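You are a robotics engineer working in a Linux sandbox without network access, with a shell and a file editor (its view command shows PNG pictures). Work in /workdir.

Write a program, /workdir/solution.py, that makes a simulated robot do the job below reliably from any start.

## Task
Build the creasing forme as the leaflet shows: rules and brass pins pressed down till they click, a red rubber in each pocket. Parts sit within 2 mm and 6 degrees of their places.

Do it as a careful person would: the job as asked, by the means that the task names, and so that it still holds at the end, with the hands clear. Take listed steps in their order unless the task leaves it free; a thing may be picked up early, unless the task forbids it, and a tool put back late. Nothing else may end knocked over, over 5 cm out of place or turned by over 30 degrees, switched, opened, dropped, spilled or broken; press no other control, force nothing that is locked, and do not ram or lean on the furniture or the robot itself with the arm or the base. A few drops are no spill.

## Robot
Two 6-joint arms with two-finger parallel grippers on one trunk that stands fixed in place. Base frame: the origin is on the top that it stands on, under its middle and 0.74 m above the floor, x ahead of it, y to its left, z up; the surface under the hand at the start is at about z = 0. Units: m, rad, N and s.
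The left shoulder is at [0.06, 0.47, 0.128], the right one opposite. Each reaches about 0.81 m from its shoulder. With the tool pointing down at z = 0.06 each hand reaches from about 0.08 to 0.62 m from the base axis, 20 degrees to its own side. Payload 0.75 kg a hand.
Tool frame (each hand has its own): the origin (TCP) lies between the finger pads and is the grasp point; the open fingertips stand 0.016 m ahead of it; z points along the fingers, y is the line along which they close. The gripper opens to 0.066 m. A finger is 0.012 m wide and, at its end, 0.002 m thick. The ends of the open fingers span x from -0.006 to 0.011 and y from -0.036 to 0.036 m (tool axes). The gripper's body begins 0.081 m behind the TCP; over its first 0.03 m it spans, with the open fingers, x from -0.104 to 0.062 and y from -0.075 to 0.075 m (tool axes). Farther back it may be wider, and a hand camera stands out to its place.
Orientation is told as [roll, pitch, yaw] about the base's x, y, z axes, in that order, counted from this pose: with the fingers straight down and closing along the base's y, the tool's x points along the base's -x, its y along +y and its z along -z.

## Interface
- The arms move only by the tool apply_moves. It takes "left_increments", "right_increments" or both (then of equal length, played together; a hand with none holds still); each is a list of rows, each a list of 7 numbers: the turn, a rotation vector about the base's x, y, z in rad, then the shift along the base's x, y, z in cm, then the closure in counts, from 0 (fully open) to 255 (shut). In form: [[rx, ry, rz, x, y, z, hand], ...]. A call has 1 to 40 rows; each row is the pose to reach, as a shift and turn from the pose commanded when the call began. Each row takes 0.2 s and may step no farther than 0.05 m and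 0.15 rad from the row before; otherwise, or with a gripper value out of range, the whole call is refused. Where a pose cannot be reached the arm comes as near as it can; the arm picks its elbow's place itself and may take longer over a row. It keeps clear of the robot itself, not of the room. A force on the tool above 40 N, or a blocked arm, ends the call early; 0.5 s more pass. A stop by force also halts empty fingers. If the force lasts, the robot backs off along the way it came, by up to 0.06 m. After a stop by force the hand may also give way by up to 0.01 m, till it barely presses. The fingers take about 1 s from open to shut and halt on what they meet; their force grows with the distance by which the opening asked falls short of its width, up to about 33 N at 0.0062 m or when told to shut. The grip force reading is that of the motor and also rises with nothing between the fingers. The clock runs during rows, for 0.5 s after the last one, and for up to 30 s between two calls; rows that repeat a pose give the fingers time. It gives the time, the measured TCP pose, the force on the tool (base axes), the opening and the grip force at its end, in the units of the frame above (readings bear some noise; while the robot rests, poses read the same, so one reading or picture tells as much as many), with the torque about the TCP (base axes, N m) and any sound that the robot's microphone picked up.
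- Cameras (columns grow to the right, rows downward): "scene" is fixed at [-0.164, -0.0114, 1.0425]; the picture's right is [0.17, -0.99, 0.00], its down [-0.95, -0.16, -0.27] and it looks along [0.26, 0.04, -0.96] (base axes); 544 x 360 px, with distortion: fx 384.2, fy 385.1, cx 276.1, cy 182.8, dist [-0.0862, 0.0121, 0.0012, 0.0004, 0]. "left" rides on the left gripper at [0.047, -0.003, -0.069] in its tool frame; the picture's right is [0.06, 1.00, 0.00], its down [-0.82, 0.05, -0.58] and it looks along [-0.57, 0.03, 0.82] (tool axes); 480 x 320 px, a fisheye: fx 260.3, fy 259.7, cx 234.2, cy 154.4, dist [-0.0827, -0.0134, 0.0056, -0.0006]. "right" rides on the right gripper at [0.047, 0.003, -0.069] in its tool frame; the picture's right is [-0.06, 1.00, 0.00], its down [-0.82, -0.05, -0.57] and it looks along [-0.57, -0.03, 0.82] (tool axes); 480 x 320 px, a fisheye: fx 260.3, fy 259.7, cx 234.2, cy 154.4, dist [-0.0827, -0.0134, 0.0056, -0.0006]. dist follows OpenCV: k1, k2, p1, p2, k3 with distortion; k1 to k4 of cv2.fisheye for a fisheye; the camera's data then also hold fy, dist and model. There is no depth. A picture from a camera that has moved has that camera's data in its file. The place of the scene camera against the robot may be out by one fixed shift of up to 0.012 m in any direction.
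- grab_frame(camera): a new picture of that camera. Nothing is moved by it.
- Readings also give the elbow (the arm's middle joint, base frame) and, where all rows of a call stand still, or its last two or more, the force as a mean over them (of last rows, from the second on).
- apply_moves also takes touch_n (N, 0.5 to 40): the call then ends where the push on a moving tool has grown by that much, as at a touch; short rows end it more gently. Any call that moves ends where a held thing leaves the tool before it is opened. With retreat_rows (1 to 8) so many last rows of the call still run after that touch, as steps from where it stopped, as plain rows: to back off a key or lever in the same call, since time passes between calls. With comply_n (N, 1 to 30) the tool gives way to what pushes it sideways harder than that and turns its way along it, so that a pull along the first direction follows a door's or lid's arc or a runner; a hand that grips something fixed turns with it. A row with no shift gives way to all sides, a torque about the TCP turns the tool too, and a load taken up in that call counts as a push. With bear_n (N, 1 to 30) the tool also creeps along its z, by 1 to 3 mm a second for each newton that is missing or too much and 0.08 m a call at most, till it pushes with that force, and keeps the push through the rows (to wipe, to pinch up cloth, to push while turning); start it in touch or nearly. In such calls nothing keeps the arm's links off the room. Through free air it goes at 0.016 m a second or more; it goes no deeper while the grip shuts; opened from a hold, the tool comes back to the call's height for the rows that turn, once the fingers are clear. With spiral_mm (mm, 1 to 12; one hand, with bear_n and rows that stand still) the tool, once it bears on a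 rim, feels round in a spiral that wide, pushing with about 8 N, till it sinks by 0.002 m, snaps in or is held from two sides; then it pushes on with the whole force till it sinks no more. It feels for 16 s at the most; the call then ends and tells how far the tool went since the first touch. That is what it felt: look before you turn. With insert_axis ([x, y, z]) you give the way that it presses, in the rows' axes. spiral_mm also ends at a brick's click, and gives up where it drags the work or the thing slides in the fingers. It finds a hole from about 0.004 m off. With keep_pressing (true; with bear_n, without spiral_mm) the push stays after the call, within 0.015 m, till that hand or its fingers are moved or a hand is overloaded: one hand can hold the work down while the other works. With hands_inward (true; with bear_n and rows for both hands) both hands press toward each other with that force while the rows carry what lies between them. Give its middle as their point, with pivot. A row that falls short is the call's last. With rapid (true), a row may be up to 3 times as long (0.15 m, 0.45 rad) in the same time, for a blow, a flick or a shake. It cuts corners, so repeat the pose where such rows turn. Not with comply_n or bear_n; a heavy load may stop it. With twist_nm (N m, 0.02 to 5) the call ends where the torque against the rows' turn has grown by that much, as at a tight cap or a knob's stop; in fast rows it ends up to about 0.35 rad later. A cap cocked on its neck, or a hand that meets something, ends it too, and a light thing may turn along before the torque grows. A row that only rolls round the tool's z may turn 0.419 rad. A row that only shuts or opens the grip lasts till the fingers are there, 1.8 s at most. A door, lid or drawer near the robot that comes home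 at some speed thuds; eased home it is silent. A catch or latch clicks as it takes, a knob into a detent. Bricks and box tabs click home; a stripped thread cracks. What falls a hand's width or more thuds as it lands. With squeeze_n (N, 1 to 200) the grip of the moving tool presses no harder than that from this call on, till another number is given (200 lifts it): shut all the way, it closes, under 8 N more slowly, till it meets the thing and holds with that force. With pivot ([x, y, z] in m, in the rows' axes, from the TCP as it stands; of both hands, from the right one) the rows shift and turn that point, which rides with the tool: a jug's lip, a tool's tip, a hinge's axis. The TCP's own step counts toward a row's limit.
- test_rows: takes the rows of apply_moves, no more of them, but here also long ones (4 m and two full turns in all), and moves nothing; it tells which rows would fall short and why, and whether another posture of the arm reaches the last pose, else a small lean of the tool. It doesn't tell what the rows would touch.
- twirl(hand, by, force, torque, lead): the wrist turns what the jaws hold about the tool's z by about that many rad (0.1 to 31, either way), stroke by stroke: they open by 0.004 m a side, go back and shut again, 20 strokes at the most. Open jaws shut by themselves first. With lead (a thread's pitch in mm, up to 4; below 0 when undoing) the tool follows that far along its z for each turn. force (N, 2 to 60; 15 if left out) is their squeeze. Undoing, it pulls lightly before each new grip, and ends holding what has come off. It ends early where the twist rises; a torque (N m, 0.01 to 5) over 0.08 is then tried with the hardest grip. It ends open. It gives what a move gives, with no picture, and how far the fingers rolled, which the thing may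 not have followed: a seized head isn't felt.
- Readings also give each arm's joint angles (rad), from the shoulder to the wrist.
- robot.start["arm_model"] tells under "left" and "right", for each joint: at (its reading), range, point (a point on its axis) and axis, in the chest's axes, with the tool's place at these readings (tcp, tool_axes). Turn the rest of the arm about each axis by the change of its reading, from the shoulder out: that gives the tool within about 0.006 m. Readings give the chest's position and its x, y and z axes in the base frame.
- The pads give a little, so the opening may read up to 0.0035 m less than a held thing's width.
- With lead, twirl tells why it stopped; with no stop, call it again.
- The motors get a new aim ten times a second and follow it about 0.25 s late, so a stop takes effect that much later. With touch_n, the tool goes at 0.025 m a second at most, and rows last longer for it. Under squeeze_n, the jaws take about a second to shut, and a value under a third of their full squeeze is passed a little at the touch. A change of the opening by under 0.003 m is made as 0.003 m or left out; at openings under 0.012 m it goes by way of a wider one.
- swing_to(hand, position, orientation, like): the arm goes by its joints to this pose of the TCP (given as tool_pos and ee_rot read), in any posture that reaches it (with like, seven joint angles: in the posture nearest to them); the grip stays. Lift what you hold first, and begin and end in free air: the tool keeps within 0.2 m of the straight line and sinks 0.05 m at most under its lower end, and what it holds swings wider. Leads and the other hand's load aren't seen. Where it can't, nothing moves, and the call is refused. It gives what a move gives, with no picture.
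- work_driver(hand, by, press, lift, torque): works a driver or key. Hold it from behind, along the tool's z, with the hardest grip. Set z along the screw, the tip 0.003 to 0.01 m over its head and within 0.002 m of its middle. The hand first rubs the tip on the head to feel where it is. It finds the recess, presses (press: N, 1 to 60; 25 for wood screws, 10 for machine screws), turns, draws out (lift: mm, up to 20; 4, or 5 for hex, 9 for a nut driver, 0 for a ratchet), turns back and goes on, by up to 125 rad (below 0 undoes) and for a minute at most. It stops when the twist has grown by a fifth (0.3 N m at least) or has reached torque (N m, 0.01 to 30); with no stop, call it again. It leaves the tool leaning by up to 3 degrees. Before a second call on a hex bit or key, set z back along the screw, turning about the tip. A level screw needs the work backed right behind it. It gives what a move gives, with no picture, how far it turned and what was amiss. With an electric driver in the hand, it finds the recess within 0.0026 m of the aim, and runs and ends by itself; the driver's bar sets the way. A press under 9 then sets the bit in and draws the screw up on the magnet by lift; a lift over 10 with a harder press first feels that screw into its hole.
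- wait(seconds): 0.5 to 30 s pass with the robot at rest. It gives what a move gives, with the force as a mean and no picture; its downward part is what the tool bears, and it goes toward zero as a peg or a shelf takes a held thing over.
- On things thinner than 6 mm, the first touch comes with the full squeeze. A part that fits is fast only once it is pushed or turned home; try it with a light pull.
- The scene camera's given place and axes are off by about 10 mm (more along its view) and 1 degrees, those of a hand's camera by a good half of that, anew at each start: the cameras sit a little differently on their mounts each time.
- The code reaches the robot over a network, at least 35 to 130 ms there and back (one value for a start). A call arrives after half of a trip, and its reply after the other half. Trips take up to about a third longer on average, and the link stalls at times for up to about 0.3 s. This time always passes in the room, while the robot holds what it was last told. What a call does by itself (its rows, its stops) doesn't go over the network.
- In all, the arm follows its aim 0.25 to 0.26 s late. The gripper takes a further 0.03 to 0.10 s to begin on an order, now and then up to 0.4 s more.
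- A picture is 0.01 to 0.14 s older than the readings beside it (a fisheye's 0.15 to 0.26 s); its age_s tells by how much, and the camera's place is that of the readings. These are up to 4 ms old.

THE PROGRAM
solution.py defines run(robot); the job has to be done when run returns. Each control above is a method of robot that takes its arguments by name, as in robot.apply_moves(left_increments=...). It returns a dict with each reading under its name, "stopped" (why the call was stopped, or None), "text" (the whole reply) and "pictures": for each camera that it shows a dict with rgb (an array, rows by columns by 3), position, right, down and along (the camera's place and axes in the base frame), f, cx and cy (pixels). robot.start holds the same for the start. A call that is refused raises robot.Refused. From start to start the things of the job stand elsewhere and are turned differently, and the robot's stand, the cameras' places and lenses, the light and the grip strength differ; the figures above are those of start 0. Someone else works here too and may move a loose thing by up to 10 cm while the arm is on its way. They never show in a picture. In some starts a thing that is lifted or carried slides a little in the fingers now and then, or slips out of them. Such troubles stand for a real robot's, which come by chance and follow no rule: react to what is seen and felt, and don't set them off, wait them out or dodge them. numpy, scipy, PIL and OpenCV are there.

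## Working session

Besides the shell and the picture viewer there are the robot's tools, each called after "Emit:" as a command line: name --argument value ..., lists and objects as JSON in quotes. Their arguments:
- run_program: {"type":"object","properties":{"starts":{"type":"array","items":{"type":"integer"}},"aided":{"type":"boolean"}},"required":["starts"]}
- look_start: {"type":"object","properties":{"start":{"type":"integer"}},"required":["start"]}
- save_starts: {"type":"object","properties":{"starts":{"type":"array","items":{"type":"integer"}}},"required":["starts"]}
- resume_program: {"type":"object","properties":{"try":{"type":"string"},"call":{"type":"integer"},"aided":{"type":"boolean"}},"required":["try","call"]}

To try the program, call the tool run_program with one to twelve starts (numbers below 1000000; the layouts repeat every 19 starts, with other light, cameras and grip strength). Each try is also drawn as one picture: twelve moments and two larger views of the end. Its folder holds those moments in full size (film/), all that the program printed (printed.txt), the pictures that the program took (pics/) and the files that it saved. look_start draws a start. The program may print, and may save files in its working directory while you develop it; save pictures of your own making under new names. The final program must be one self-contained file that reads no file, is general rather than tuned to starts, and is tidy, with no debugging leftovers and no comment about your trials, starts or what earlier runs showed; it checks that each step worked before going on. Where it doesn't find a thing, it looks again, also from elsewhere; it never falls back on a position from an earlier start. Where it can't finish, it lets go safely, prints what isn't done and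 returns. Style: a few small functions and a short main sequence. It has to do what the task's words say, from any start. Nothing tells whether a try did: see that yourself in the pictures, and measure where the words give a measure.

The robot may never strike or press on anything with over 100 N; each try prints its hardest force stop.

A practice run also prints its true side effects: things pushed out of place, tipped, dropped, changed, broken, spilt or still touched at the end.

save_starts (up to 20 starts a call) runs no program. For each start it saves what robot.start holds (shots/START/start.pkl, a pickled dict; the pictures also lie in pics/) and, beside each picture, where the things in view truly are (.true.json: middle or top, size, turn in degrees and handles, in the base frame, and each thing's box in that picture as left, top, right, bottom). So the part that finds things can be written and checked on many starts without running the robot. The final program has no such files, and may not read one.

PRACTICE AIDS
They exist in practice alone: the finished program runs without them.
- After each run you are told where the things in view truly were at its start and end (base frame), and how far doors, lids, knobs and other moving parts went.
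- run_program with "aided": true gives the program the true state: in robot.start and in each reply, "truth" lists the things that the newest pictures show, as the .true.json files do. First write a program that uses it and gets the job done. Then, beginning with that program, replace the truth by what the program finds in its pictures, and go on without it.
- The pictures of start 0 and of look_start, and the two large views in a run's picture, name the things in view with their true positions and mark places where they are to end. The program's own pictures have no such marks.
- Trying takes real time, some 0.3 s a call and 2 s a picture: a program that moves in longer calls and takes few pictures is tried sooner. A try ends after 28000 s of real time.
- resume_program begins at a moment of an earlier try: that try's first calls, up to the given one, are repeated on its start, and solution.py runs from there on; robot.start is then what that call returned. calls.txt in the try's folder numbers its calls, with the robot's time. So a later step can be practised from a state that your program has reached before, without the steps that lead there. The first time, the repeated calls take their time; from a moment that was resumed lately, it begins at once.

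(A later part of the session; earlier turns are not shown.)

Emit:
run_program --starts '[760,761,762,764,765,772]' --aided true

```text
start 760: the program ran to its end; ended at 525 s after 443 calls; force stops 0; side effects: none; picture: runs/042_start760/film.png
truly, at the start (base frame, m): ejection rubber middle [0.04, -0.094, 0.009], turned -118.0 degrees; ejection rubber middle [0.039, -0.155, 0.009], turned -115.0 degrees; ejection rubber middle [-0.01, -0.278, 0.009], turned -51.0 degrees; ejection rubber middle [-0.005, -0.334, 0.009], turned -84.0 degrees; long creasing rule middle [0.297, 0.363, 0.022], turned -99.0 degrees; long creasing rule middle [0.292, 0.327, 0.022], turned -99.0 degrees; long creasing rule middle [0.286, 0.291, 0.022], turned -99.0 degrees; long creasing rule middle [0.281, 0.256, 0.022], turned -99.0 degrees; medium creasing rule middle [0.209, -0.238, 0.022], turned -108.0 degrees; medium creasing rule middle [0.243, -0.25, 0.022], turned -108.0 degrees; medium creasing rule middle [0.277, -0.261, 0.022], turned -108.0 degrees; medium creasing rule middle [0.312, -0.272, 0.022], turned -108.0 degrees; short creasing rule middle [0.186, -0.309, 0.022], turned -108.0 degrees; short creasing rule middle [0.22, -0.32, 0.022], turned -108.0 degrees; short creasing rule middle [0.254, -0.331, 0.022], turned -108.0 degrees; short creasing rule middle [0.289, -0.342, 0.022], turned -108.0 degrees
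truly, at the end (base frame, m): ejection rubber middle [0.04, -0.094, 0.009], turned -118.0 degrees; ejection rubber middle [0.039, -0.155, 0.009], turned -115.0 degrees; ejection rubber middle [-0.01, -0.278, 0.009], turned -51.0 degrees; ejection rubber middle [-0.005, -0.334, 0.009], turned -84.0 degrees; long creasing rule middle [0.175, -0.05, 0.017], turned -90.0 degrees; long creasing rule middle [0.213, 0.068, 0.018], turned 159.0 degrees; long creasing rule middle [0.286, 0.292, 0.022], turned -99.0 degrees; long creasing rule middle [0.281, 0.256, 0.022], turned -99.0 degrees; medium creasing rule middle [0.26, 0.08, 0.017], turned -90.0 degrees; medium creasing rule middle [0.264, 0.018, 0.029], turned -98.0 degrees; medium creasing rule middle [0.277, -0.261, 0.022], turned -108.0 degrees; medium creasing rule middle [0.311, -0.272, 0.022], turned -108.0 degrees; short creasing rule middle [0.222, 0.03, 0.017], turned -90.0 degrees; short creasing rule middle [0.229, -0.007, 0.029], turned -120.0 degrees; short creasing rule middle [0.253, -0.331, 0.022], turned -108.0 degrees; short creasing rule middle [0.288, -0.342, 0.022], turned -108.0 degrees

start 761: the program ran to its end; ended at 1587 s after 1551 calls; force stops 1, the hardest at 41 N; side effects: none; picture: runs/042_start761/film.png
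truly, at the start (base frame, m): ejection rubber middle [0.032, -0.115, 0.009], turned -63.0 degrees; ejection rubber middle [0.002, -0.272, 0.009], turned -66.0 degrees; ejection rubber middle [0.073, -0.222, 0.009], turned -53.0 degrees; ejection rubber middle [0.061, -0.329, 0.009], turned -67.0 degrees; long creasing rule middle [0.202, 0.383, 0.022], turned -54.0 degrees; long creasing rule middle [0.223, 0.354, 0.022], turned -54.0 degrees; long creasing rule middle [0.244, 0.325, 0.022], turned -54.0 degrees; long creasing rule middle [0.266, 0.296, 0.022], turned -54.0 degrees; medium creasing rule middle [0.176, -0.31, 0.022], turned -68.0 degrees; medium creasing rule middle [0.209, -0.297, 0.022], turned -68.0 degrees; medium creasing rule middle [0.242, -0.283, 0.022], turned -68.0 degrees; medium creasing rule middle [0.276, -0.27, 0.022], turned -68.0 degrees; short creasing rule middle [0.204, -0.379, 0.022], turned -68.0 degrees; short creasing rule middle [0.237, -0.365, 0.022], turned -68.0 degrees; short creasing rule middle [0.27, -0.352, 0.022], turned -68.0 degrees; short creasing rule middle [0.304, -0.338, 0.022], turned -68.0 degrees
truly, at the end (base frame, m): ejection rubber middle [0.032, -0.115, 0.009], turned -63.0 degrees; ejection rubber middle [0.002, -0.272, 0.009], turned -66.0 degrees; ejection rubber middle [0.073, -0.222, 0.009], turned -53.0 degrees; ejection rubber middle [0.061, -0.329, 0.009], turned -67.0 degrees; long creasing rule middle [0.2, 0.385, 0.022], turned -54.0 degrees; long creasing rule middle [0.175, -0.05, 0.017], turned -90.0 degrees; long creasing rule middle [0.175, 0.01, 0.018], turned -90.0 degrees; medium creasing rule middle [0.132, -0.176, 0.012], turned -59.0 degrees; medium creasing rule middle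 [0.09, -0.02, 0.017], turned -90.0 degrees; medium creasing rule middle [0.242, -0.283, 0.022], turned -68.0 degrees; medium creasing rule middle [0.276, -0.27, 0.022], turned -68.0 degrees; short creasing rule middle [0.203, -0.379, 0.022], turned -68.0 degrees; short creasing rule middle [0.128, 0.03, 0.017], turned -90.0 degrees; short creasing rule middle [0.27, -0.352, 0.022], turned -68.0 degrees; short creasing rule middle [0.304, -0.338, 0.022], turned -68.0 degrees; short rule holder middle [0.238, -0.32, 0.009], turned -68.0 degrees

start 762: the program ran to its end; ended at 615 s after 484 calls; force stops 0; side effects: none; picture: runs/042_start762/film.png
truly, at the start (base frame, m): ejection rubber middle [0.091, -0.15, 0.009], turned -55.0 degrees; ejection rubber middle [0.017, -0.121, 0.009], turned -69.0 degrees; ejection rubber middle [0.017, -0.198, 0.009], turned -85.0 degrees; ejection rubber middle [0.09, -0.276, 0.009], turned -62.0 degrees; long creasing rule middle [0.169, 0.337, 0.022], turned -65.0 degrees; long creasing rule middle [0.184, 0.305, 0.022], turned -65.0 degrees; long creasing rule middle [0.199, 0.272, 0.022], turned -65.0 degrees; long creasing rule middle [0.214, 0.239, 0.022], turned -65.0 degrees; medium creasing rule middle [0.15, -0.26, 0.022], turned -79.0 degrees; medium creasing rule middle [0.186, -0.253, 0.022], turned -79.0 degrees; medium creasing rule middle [0.221, -0.246, 0.022], turned -79.0 degrees; medium creasing rule middle [0.256, -0.239, 0.022], turned -79.0 degrees; short creasing rule middle [0.165, -0.332, 0.022], turned -79.0 degrees; short creasing rule middle [0.2, -0.325, 0.022], turned -79.0 degrees; short creasing rule middle [0.236, -0.318, 0.022], turned -79.0 degrees; short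 creasing rule middle [0.271, -0.311, 0.022], turned -79.0 degrees
truly, at the end (base frame, m): ejection rubber middle [0.091, -0.15, 0.009], turned -55.0 degrees; ejection rubber middle [0.017, -0.121, 0.009], turned -69.0 degrees; ejection rubber middle [0.017, -0.198, 0.009], turned -85.0 degrees; ejection rubber middle [0.09, -0.276, 0.009], turned -62.0 degrees; long creasing rule middle [0.175, -0.05, 0.017], turned 90.0 degrees; long creasing rule middle [0.184, 0.305, 0.022], turned -65.0 degrees; long creasing rule middle [0.199, 0.272, 0.022], turned -65.0 degrees; long creasing rule middle [0.215, 0.239, 0.022], turned -65.0 degrees; medium creasing rule middle [0.141, -0.146, 0.011], turned -101.0 degrees; medium creasing rule middle [0.185, -0.253, 0.022], turned -79.0 degrees; medium creasing rule middle [0.22, -0.246, 0.022], turned -79.0 degrees; medium creasing rule middle [0.256, -0.239, 0.022], turned -79.0 degrees; short creasing rule middle [0.196, -0.215, 0.03], turned -86.0 degrees; short creasing rule middle [0.2, -0.325, 0.022], turned -79.0 degrees; short creasing rule middle [0.235, -0.318, 0.022], turned -79.0 degrees; short creasing rule middle [0.27, -0.311, 0.022], turned -79.0 degrees

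start 764: the program ran to its end; ended at 652 s after 500 calls; force stops 0; side effects: none; picture: runs/042_start764/film.png
truly, at the start (base frame, m): ejection rubber middle [0.033, -0.192, 0.009], turned -88.0 degrees; ejection rubber middle [0.018, -0.126, 0.009], turned -62.0 degrees; ejection rubber middle [-0.014, -0.268, 0.009], turned -74.0 degrees; ejection rubber middle [0.039, -0.286, 0.009], turned -104.0 degrees; long creasing rule middle [0.291, 0.296, 0.022], turned -87.0 degrees; long creasing rule middle [0.293, 0.26, 0.022], turned -87.0 degrees; long creasing rule middle [0.295, 0.224, 0.022], turned -87.0 degrees; long creasing rule middle [0.297, 0.188, 0.022], turned -87.0 degrees; medium creasing rule middle [0.176, -0.223, 0.022], turned -119.0 degrees; medium creasing rule middle [0.207, -0.24, 0.022], turned -119.0 degrees; medium creasing rule middle [0.239, -0.258, 0.022], turned -119.0 degrees; medium creasing rule middle [0.27, -0.275, 0.022], turned -119.0 degrees; short creasing rule middle [0.14, -0.288, 0.022], turned -119.0 degrees; short creasing rule middle [0.171, -0.305, 0.022], turned -119.0 degrees; short creasing rule middle [0.203, -0.322, 0.022], turned -119.0 degrees; short creasing rule middle [0.234, -0.34, 0.022], turned -119.0 degrees
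truly, at the end (base frame, m): ejection rubber middle [0.033, -0.192, 0.009], turned -88.0 degrees; ejection rubber middle [0.018, -0.126, 0.009], turned -62.0 degrees; ejection rubber middle [-0.014, -0.268, 0.009], turned -74.0 degrees; ejection rubber middle [0.039, -0.286, 0.009], turned -104.0 degrees; long creasing rule middle [0.175, -0.05, 0.017], turned 90.0 degrees; long creasing rule middle [0.293, 0.26, 0.022], turned -87.0 degrees; long creasing rule middle [0.295, 0.224, 0.022], turned -87.0 degrees; long creasing rule middle [0.297, 0.188, 0.022], turned -87.0 degrees; medium creasing rule middle [0.181, -0.22, 0.022], turned -121.0 degrees; medium creasing rule middle [0.212, -0.238, 0.022], turned -121.0 degrees; medium creasing rule middle [0.156, -0.154, 0.006], turned -108.0 degrees; medium creasing rule middle [0.274, -0.275, 0.022], turned -121.0 degrees; short creasing rule middle [0.135, -0.179, 0.004], turned 172.0 degrees; short creasing rule middle [0.174, -0.302, 0.022], turned -121.0 degrees; short creasing rule middle [0.205, -0.32, 0.022], turned -121.0 degrees; short creasing rule middle [0.236, -0.338, 0.022], turned -121.0 degrees

start 765: the program ran to its end; ended at 480 s after 384 calls; force stops 0; side effects: none; picture: runs/042_start765/film.png
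truly, at the start (base frame, m): ejection rubber middle [0.562, 0.158, 0.009], turned 129.0 degrees; ejection rubber middle [0.562, 0.217, 0.009], turned 102.0 degrees; ejection rubber middle [0.598, 0.274, 0.009], turned 126.0 degrees; ejection rubber middle [0.541, 0.373, 0.009], turned 103.0 degrees; long creasing rule middle [0.36, -0.373, 0.022], turned 72.0 degrees; long creasing rule middle [0.371, -0.338, 0.022], turned 72.0 degrees; long creasing rule middle [0.382, -0.304, 0.022], turned 72.0 degrees; long creasing rule middle [0.393, -0.27, 0.022], turned 72.0 degrees; medium creasing rule middle [0.455, 0.27, 0.022], turned 89.0 degrees; medium creasing rule middle [0.419, 0.27, 0.022], turned 89.0 degrees; medium creasing rule middle [0.383, 0.271, 0.022], turned 89.0 degrees; medium creasing rule middle [0.347, 0.272, 0.022], turned 89.0 degrees; short creasing rule middle [0.457, 0.344, 0.022], turned 89.0 degrees; short creasing rule middle [0.421, 0.344, 0.022], turned 89.0 degrees; short creasing rule middle [0.385, 0.345, 0.022], turned 89.0 degrees; short creasing rule middle [0.349, 0.346, 0.022], turned 89.0 degrees
truly, at the end (base frame, m): ejection rubber middle [0.562, 0.158, 0.009], turned 129.0 degrees; ejection rubber middle [0.562, 0.217, 0.009], turned 102.0 degrees; ejection rubber middle [0.598, 0.274, 0.009], turned 126.0 degrees; ejection rubber middle [0.541, 0.373, 0.009], turned 103.0 degrees; long creasing rule middle [0.389, -0.213, 0.012], turned 77.0 degrees; long creasing rule middle [0.425, 0.05, 0.017], turned -90.0 degrees; long creasing rule middle [0.382, -0.304, 0.022], turned 72.0 degrees; long creasing rule middle [0.393, -0.27, 0.022], turned 72.0 degrees; medium creasing rule middle [0.435, 0.234, 0.022], turned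 87.0 degrees; medium creasing rule middle [0.399, 0.237, 0.022], turned 87.0 degrees; medium creasing rule middle [0.51, 0.02, 0.017], turned -90.0 degrees; medium creasing rule middle [0.327, 0.24, 0.022], turned 87.0 degrees; short creasing rule middle [0.438, 0.308, 0.022], turned 87.0 degrees; short creasing rule middle [0.403, 0.31, 0.022], turned 87.0 degrees; short creasing rule middle [0.367, 0.312, 0.022], turned 87.0 degrees; short creasing rule middle [0.371, 0.172, 0.001], turned 66.0 degrees

start 772: the program ran to its end; ended at 802 s after 633 calls; force stops 7, the hardest at 57 N; side effects: none; picture: runs/042_start772/film.png
truly, at the start (base frame, m): ejection rubber middle [0.163, 0.119, 0.009], turned 95.0 degrees; ejection rubber middle [0.346, 0.098, 0.009], turned 52.0 degrees; ejection rubber middle [0.252, 0.139, 0.009], turned 140.0 degrees; ejection rubber middle [0.318, 0.321, 0.009], turned 100.0 degrees; long creasing rule middle [0.206, -0.371, 0.022], turned 98.0 degrees; long creasing rule middle [0.201, -0.335, 0.022], turned 98.0 degrees; long creasing rule middle [0.196, -0.3, 0.022], turned 98.0 degrees; long creasing rule middle [0.191, -0.264, 0.022], turned 98.0 degrees; medium creasing rule middle [0.194, 0.255, 0.022], turned 108.0 degrees; medium creasing rule middle [0.16, 0.244, 0.022], turned 108.0 degrees; medium creasing rule middle [0.126, 0.233, 0.022], turned 108.0 degrees; medium creasing rule middle [0.091, 0.222, 0.022], turned 108.0 degrees; short creasing rule middle [0.172, 0.326, 0.022], turned 108.0 degrees; short creasing rule middle [0.138, 0.315, 0.022], turned 108.0 degrees; short creasing rule middle [0.103, 0.304, 0.022], turned 108.0 degrees; short creasing rule middle [0.069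, 0.293, 0.022], turned 108.0 degrees
truly, at the end (base frame, m): ejection rubber middle [0.16, 0.125, 0.009], turned 114.0 degrees; ejection rubber middle [0.346, 0.098, 0.009], turned 52.0 degrees; ejection rubber middle [0.252, 0.139, 0.009], turned 140.0 degrees; ejection rubber middle [0.318, 0.321, 0.009], turned 100.0 degrees; long creasing rule middle [0.207, -0.223, 0.006], turned 103.0 degrees; long creasing rule middle [0.204, -0.329, 0.022], turned 97.0 degrees; long creasing rule middle [0.2, -0.293, 0.022], turned 97.0 degrees; long creasing rule middle [0.195, -0.258, 0.022], turned 97.0 degrees; medium creasing rule middle [0.192, 0.254, 0.022], turned 107.0 degrees; medium creasing rule middle [0.158, 0.243, 0.022], turned 107.0 degrees; medium creasing rule middle [0.09, -0.13, 0.017], turned 90.0 degrees; medium creasing rule middle [0.199, 0.03, 0.029], turned 104.0 degrees; short creasing rule middle [0.136, 0.314, 0.022], turned 107.0 degrees; short creasing rule middle [0.101, 0.303, 0.022], turned 107.0 degrees; short creasing rule middle [0.222, 0.02, 0.017], turned -90.0 degrees; brass lay pin middle [0.284, -0.346, 0.022], turned 97.0 degrees
```

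```bash
cd /workdir && for d in runs/042_start*; do echo "== $d"; grep -E "DROPPED|^fallen|  up |handed|  failed|RESULT|^END|placed|Error" $d/out.txt | grep -v purpose | cut -c1-125; done
```

```text
== runs/042_start760
DROPPED long rule [0.22 0.06 0.09] []
  failed no fallen long rule is where one seemed to be
  placed 0 snap long c [0.175, -0.05, 0.017] y-90 t0 [0.005, 0.028] dz61.3
RESULT long rule 1 3 [(True, True)]
DROPPED medium rule [0.28 0.01 0.09] []
  failed no fallen medium rule is where one seemed to be
  placed 0 snap medium [0.26, 0.08, 0.017] y-90 t0 [0.005, 0.028] dz66.2
RESULT medium rule 1 3 [(True, True)]
DROPPED short rule [ 0.24 -0.01  0.09] []
  failed no fallen short rule is where one seemed to be
  failed the corner does not sink into the seat
  failed the corner does not sink into the seat
  failed the corner does not sink into the seat
  failed the corner does not sink into the seat
  failed the corner slid over the seat
  placed 5  short  [0.222, 0.029, 0.022] y-90 t4 [0.009, 0.035] dz62.4
RESULT short rule 2 3 [(True, True)]
END ej:18/0 ej:18/0 ej:18/0 ej:18/0 lo:28/0 lo:20/90 lo:33/0 lo:33/0 me:28/0 me:40/0 me:33/0 me:33/0 sh:28/0 sh:40/0 sh:33/0 
== runs/042_start761
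  failed no board is where one seemed to be
DROPPED long rule [0.2  0.13 0.09] [([0.2, 0.385, 0.022], -54.0, 4, [0.01, 0.033]), ([0.201, 0.12, 0.018], -85.0, 90, [0.017,
fallen long rule 139 0.95 [  0.83  -0.21  23.45 203.56 113.39   5.71]
  up 0.0221 long c [0.199, 0.122, 0.12] y-77 t89 [0.119, 0.122] dz15.6
  handed 0.0017 long c [0.172, 0.014, 0.12] y-90 t135 [0.111, 0.13] dz16.0
  placed 0  long c [0.175, -0.05, 0.017] y-90 t180 [0.005, 0.028] dz63.9
  failed stopped in row 3 (right hand): the force on the tool passed its limit at 41 N (the readings are from after the stop)
  failed stopped in row 7 (right hand): the held thing left the tool; the commanded pose is now the measured one
  failed the long rule is no longer held
  failed no fallen long rule is where one seemed to be
  failed the corner does not sink into the seat
  failed the corner does not sink into the seat
  failed the corner does not sink into the seat
  failed the corner slid over the seat
  failed the corner slid over the seat
  failed the corner does not sink into the seat
  placed 0  long c [0.175, 0.11, 0.018] y-90 t0 [0.006, 0.03] dz65.4
  failed the corner does not sink into the seat
  failed the corner does not sink into the seat
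  failed the corner does not sink into the seat
  failed the corner does not sink into the seat
  failed the corner does not sink into the seat
  failed the corner does not sink into the seat
  placed 0  long c [0.175, 0.11, 0.018] y-90 t0 [0.006, 0.03] dz63.7
  failed the corner does not sink into the seat
  failed the corner does not sink into the seat
  failed the corner does not sink into the seat
  failed the corner does not sink into the seat
  failed the corner slid over the seat
  failed the corner does not sink into the seat
  placed 0  
  failed the corner does not sink into the seat
  failed the corner does not sink into the seat
  failed the corner slid over the seat
  failed the corner slid over the seat
  failed the corner slid over the seat
  failed the corner does not sink into the seat
  placed 0  long c [0.175, 0.01, 0.018] y-90 t0 [0.006, 0.03] dz64.1
RESULT long rule 6 3 [(True, False)]
  failed no board is where one seemed to be
  failed no board is where one seemed to be
DROPPED medium rule [ 0.13 -0.17  0.09] []
  failed no fallen medium rule is where one seemed to be
  placed 0 snap medium [0.09, -0.02, 0.017] y-90 t0 [0.005, 0.028] dz66.1
RESULT medium rule 1 3 [(True, True)]
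DROPPED short rule [ 0.23 -0.09  0.09] [([0.244, -0.11, 0.018], -89.0, 90, [0.017, 0.02])]
fallen short rule 94 1.0 [  1.56  -0.83  92.25 242.82 -99.52  17.61]
  up 0.0329 short  [0.245, -0.112, 0.118] y-90 t90 [0.116, 0.119] dz15.9
  handed 0.0017 short  [0.175, 0.008, 0.12] y178 t138 [0.11, 0.13] dz15.5
  placed 0  short  [0.128, 0.03, 0.017] y90 t180 [0.005, 0.028] dz65.9
  handed 0.0329 short  [0.176, 0.002, 0.126] y-179 t135 [0.117, 0.136] dz9.7
  handed 0.0019 short  [0.176, 0.003, 0.12] y-2 t46 [0.11, 0.129] dz14.9
  placed 0 snap short  [0.128, 0.03, 0.017] y-90 t0 [0.005, 0.028] dz65.4
RESULT short rule 2 4 [(True, True)]
END ej:18/0 ej:18/0 ej:18/0 ej:18/0 lo:33/0 lo:28/180 lo:30/0 lo:33/0 me:23/0 me:28/0 me:33/0 me:33/0 sh:33/0 sh:28/0 br:33/0
== runs/042_start762
  failed that is the other rack
DROPPED long rule [0.18 0.11 0.09] []
  failed the long rule was not gripped
fallen long rule 140 0.88 [  0.12   0.13  31.69 175.14 114.51   4.79]
  up 0.0222 long c [0.168, 0.118, 0.117] y101 t91 [0.115, 0.119] dz15.2
  handed 0.0019 long c [0.172, 0.019, 0.122] y93 t44 [0.112, 0.132] dz14.7
  placed 0 snap long c [0.175, -0.05, 0.017] y90 t0 [0.005, 0.028] dz62.2
RESULT long rule 2 4 [(True, True)]
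DROPPED medium rule [ 0.12 -0.14  0.09] [([0.137, -0.151, 0.01], -102.0, 90, [0.0, 0.02])]
fallen medium rule 114 0.9 [   0.93   -1.96   76.66  133.74 -145.03   12.16]
  failed the medium rule was not gripped
fallen medium rule 100 0.79 [  -0.56    0.05   78.64  133.72 -146.85   19.54]
  failed the medium rule was not gripped
fallen medium rule 113 0.9 [   2.08   -2.97   78.61  133.87 -146.01   15.59]
  failed the medium rule was not gripped
fallen medium rule 99 0.79 [   0.45   -1.44   75.85  136.62 -146.92   19.37]
  failed the medium rule was not gripped
fallen medium rule 108 0.86 [   2.05   -3.01   76.27  136.66 -147.68   16.47]
  failed the medium rule was not gripped
fallen medium rule 115 0.91 [   2.32   -3.04   78.95  133.36 -145.84   15.5 ]
  failed the medium rule was not gripped
RESULT medium rule 6 3 []
DROPPED short rule [ 0.19 -0.21  0.09] []
fallen short rule 60 0.8 [   0.06   -0.     82.58  130.88 -152.44   -0.11]
  failed the short rule was not gripped
fallen short rule 76 0.81 [   0.4    -0.02   78.41  136.46 -143.74   40.73]
  failed the short rule was not gripped
fallen short rule 62 0.66 [   0.37   -0.27   78.46  140.23 -141.56   42.89]
  failed the short rule was not gripped
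fallen short rule 72 0.77 [   0.31   -0.31   78.4   139.75 -140.73   40.6 ]
  failed the fallen short rule was not seen
fallen short rule 72 0.77 [  -0.12    0.01   78.57  139.04 -139.89   41.27]
  failed the short rule was not gripped
fallen short rule 76 0.81 [  -0.05   -0.13   78.19  139.83 -140.58   40.1 ]
  failed the fallen short rule was not seen
RESULT short rule 6 3 []
END ej:18/0 ej:18/0 ej:18/0 ej:18/0 lo:28/0 lo:33/0 lo:33/0 lo:33/0 me:22/94 me:33/0 me:33/0 me:33/0 sh:41/1 sh:33/0 sh:33/0 
== runs/042_start764
  failed that is the other rack
DROPPED long rule [ 0.19 -0.    0.09] []
  failed the long rule was not gripped
fallen long rule 163 0.94 [  1.55  -1.87  10.11 192.11   8.86  17.7 ]
  failed the long rule was not gripped
fallen long rule 139 0.8 [  0.01  -0.63  10.24 191.94   9.16  18.03]
  up 0.0221 long c [0.192, 0.019, 0.118] y-60 t90 [0.117, 0.12] dz16.1
  handed 0.0017 long c [0.173, 0.019, 0.124] y92 t44 [0.114, 0.133] dz14.1
  placed 0 snap long c [0.175, -0.05, 0.017] y90 t0 [0.005, 0.028] dz63.3
RESULT long rule 3 4 [(True, True)]
DROPPED medium rule [ 0.16 -0.15  0.1 ] [([0.158, -0.149, 0.011], -111.0, 84, [0.0, 0.021])]
fallen medium rule 101 0.8 [  -2.32    2.06   69.29  151.74 -145.62   20.41]
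  failed the medium rule was not gripped
fallen medium rule 90 0.71 [  -0.99    2.05   70.71  149.03 -148.1    26.51]
  failed the medium rule was not gripped
fallen medium rule 114 0.9 [  -3.1     4.49   70.32  149.55 -149.04   30.7 ]
  failed the medium rule was not gripped
fallen medium rule 98 0.78 [  -1.62    2.67   70.97  149.43 -147.44   26.52]
  failed the medium rule was not gripped
fallen medium rule 104 0.83 [  -3.48    4.28   69.06  149.63 -149.11   28.98]
  failed the medium rule was not gripped
fallen medium rule 106 0.84 [  -3.21    4.36   70.52  149.34 -148.81   29.  ]
  failed the medium rule was not gripped
RESULT medium rule 6 3 []
DROPPED short rule [ 0.13 -0.14  0.09] [([0.152, -0.177, 0.004], 168.0, 106, [0.0, 0.009])]
fallen short rule 69 0.73 [  -0.17   -0.41  167.91  143.72 -171.5    14.72]
  failed the short rule was not gripped
fallen short rule 75 0.8 [  -0.08   -0.35   69.17  153.52 -142.26   31.29]
  failed the short rule was not gripped
fallen short rule 37 0.41 [  -0.03    0.08   75.4   143.53 -169.5    17.24]
fallen short rule 66 0.7 [   0.72   -0.62   75.89  152.45 -140.13   17.74]
  failed the short rule was not gripped
fallen short rule 70 0.74 [   0.06   -0.34   73.19  151.84 -144.45   28.55]
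  failed the short rule was not gripped
fallen short rule 73 0.78 [   0.34   -0.23  167.43  143.54 -175.1    14.57]
  failed the short rule was not gripped
fallen short rule 70 0.74 [   0.08    0.45  -15.41  141.22 -175.49   16.17]
  failed the short rule was not gripped
RESULT short rule 6 3 []
END ej:18/0 ej:18/0 ej:18/0 ej:18/0 lo:28/0 lo:33/0 lo:33/0 lo:33/0 me:33/0 me:33/0 me:11/96 me:33/0 sh:8/93 sh:33/0 sh:33/0 
== runs/042_start765
DROPPED long rule [ 0.38 -0.18  0.09] []
  failed no fallen long rule is where one seemed to be
  placed 0  -
  failed the corner slid over the seat
  placed 1 snap long c [0.425, 0.05, 0.017] y-90 t0 [0.005, 0.028] dz62.7
RESULT long rule 2 3 [(True, True)]
  failed a pose is out of reach
  placed 1  medium [0.51, 0.02, 0.018] y-90 t0 [0.006, 0.03] dz60.1
RESULT medium rule 1 4 [(True, True)]
DROPPED short rule [0.35 0.22 0.09] [([0.378, 0.206, 0.001], 43.0, 90, [0.0, 0.003])]
fallen short rule 92 0.98 [ -0.11   0.41  42.29 371.79 203.82  10.85]
  failed the short rule was not gripped
fallen short rule 92 0.98 [ -0.22  -0.16  43.22 372.05 201.82  13.1 ]
  failed the short rule was not gripped
fallen short rule 92 0.98 [ -0.23  -0.05  42.84 372.19 201.44  12.  ]
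  failed the short rule was not gripped
fallen short rule 85 0.92 [ -0.12  -0.44  52.21 367.75 189.04  12.33]
  failed the short rule was not gripped
fallen short rule 72 0.9 [  0.11  -0.16  66.32 364.22 171.05  19.14]
  failed the short rule was not gripped
fallen short rule 92 0.98 [  0.56  -1.53  65.65 364.86 169.85  15.57]
  failed the short rule was not gripped
RESULT short rule 6 3 []
END ej:18/0 ej:18/0 ej:18/0 ej:18/0 lo:23/0 lo:28/0 lo:33/0 lo:33/0 me:33/0 me:33/0 me:28/0 me:33/0 sh:33/0 sh:33/0 sh:33/0 s
== runs/042_start772
  failed that is the other rack
DROPPED long rule [ 0.2  -0.22  0.09] [([0.205, -0.23, 0.005], 98.0, 72, [0.0, 0.01])]
fallen long rule 153 0.88 [   0.06   -1.42    6.89  205.94 -224.8    -9.53]
  failed stopped in row 2 (right hand): the force on the tool passed its limit at 57 N (the readings are from after the stop)
fallen long rule 146 0.87 [   0.07   -0.71    6.8   206.53 -222.01  -11.7 ]
  failed stopped in row 3 (right hand): the force on the tool passed its limit at 49 N (the readings are from after the stop)
fallen long rule 145 0.83 [  -0.15   -0.78    6.76  205.83 -221.21  -15.11]
  failed stopped in row 3 (right hand): the force on the tool passed its limit at 42 N (the readings are from after the stop)
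fallen long rule 151 0.87 [  -0.23    0.32    6.28  206.71 -215.6   -18.23]
  failed stopped in row 3 (right hand): the force on the tool passed its limit at 49 N (the readings are from after the stop)
fallen long rule 149 0.86 [  -0.19    0.12    6.3   207.17 -216.11  -19.45]
  failed stopped in row 2 (right hand): the force on the tool passed its limit at 50 N (the readings are from after the stop)
fallen long rule 154 0.89 [  -0.19    0.41    6.14  207.92 -217.18  -10.59]
  failed stopped in row 3 (right hand): the force on the tool passed its limit at 49 N (the readings are from after the stop)
RESULT long rule 6 3 []
DROPPED medium rule [0.2  0.03 0.09] [([0.192, 0.254, 0.022], 107.0, 5, [0.01, 0.033]), ([0.158, 0.243, 0.022], 108.0, 5, [0.
  failed no fallen medium rule is where one seemed to be
  failed the corner does not sink into the seat
  placed 1  medium [0.222, -0.03, 0.018] y90 t0 [0.006, 0.03] dz60.1
  placed 0 snap medium [0.09, -0.13, 0.017] y90 t0 [0.005, 0.028] dz61.3
RESULT medium rule 2 3 [(True, True)]
DROPPED short rule [0.19 0.09 0.09] [([0.189, 0.109, 0.006], -179.0, 75, [0.0, 0.012])]
fallen short rule 85 0.9 [ -0.19   0.61   3.81 186.5  106.54  19.19]
  failed the short rule was not gripped
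fallen short rule 81 0.86 [ -0.53   1.33   1.86 187.39 106.91  20.5 ]
  up 0.0328 short  [0.192, 0.108, 0.104] y177 t76 [0.098, 0.11] dz15.9
  handed 0.0016 short  [0.175, -0.052, 0.122] y0 t136 [0.112, 0.131] dz12.9
  failed the corner does not sink into the seat
  failed the corner does not sink into the seat
  failed the corner does not sink into the seat
  placed 3  short  [0.222, -0.08, 0.017] y90 t180 [0.005, 0.028] dz63.3
  failed stopped in row 3 (right hand): the force on the tool passed its limit at 40 N (the readings are from after the stop)
  handed 0.0328 short  [0.173, -0.05, 0.126] y0 t134 [0.117, 0.135] dz7.2
  handed 0.0016 short  [0.175, -0.05, 0.118] y180 t44 [0.108, 0.127] dz15.8
  placed 0 snap short  [0.222, 0.02, 0.017] y-90 t0 [0.005, 0.028] dz63.9
RESULT short rule 3 4 [(True, True)]
END ej:18/0 ej:18/0 ej:18/0 ej:18/0 lo:13/71 lo:33/0 lo:33/0 lo:33/0 me:33/0 me:33/0 me:28/0 me:40/0 sh:33/0 sh:33/0 sh:28/0 
```

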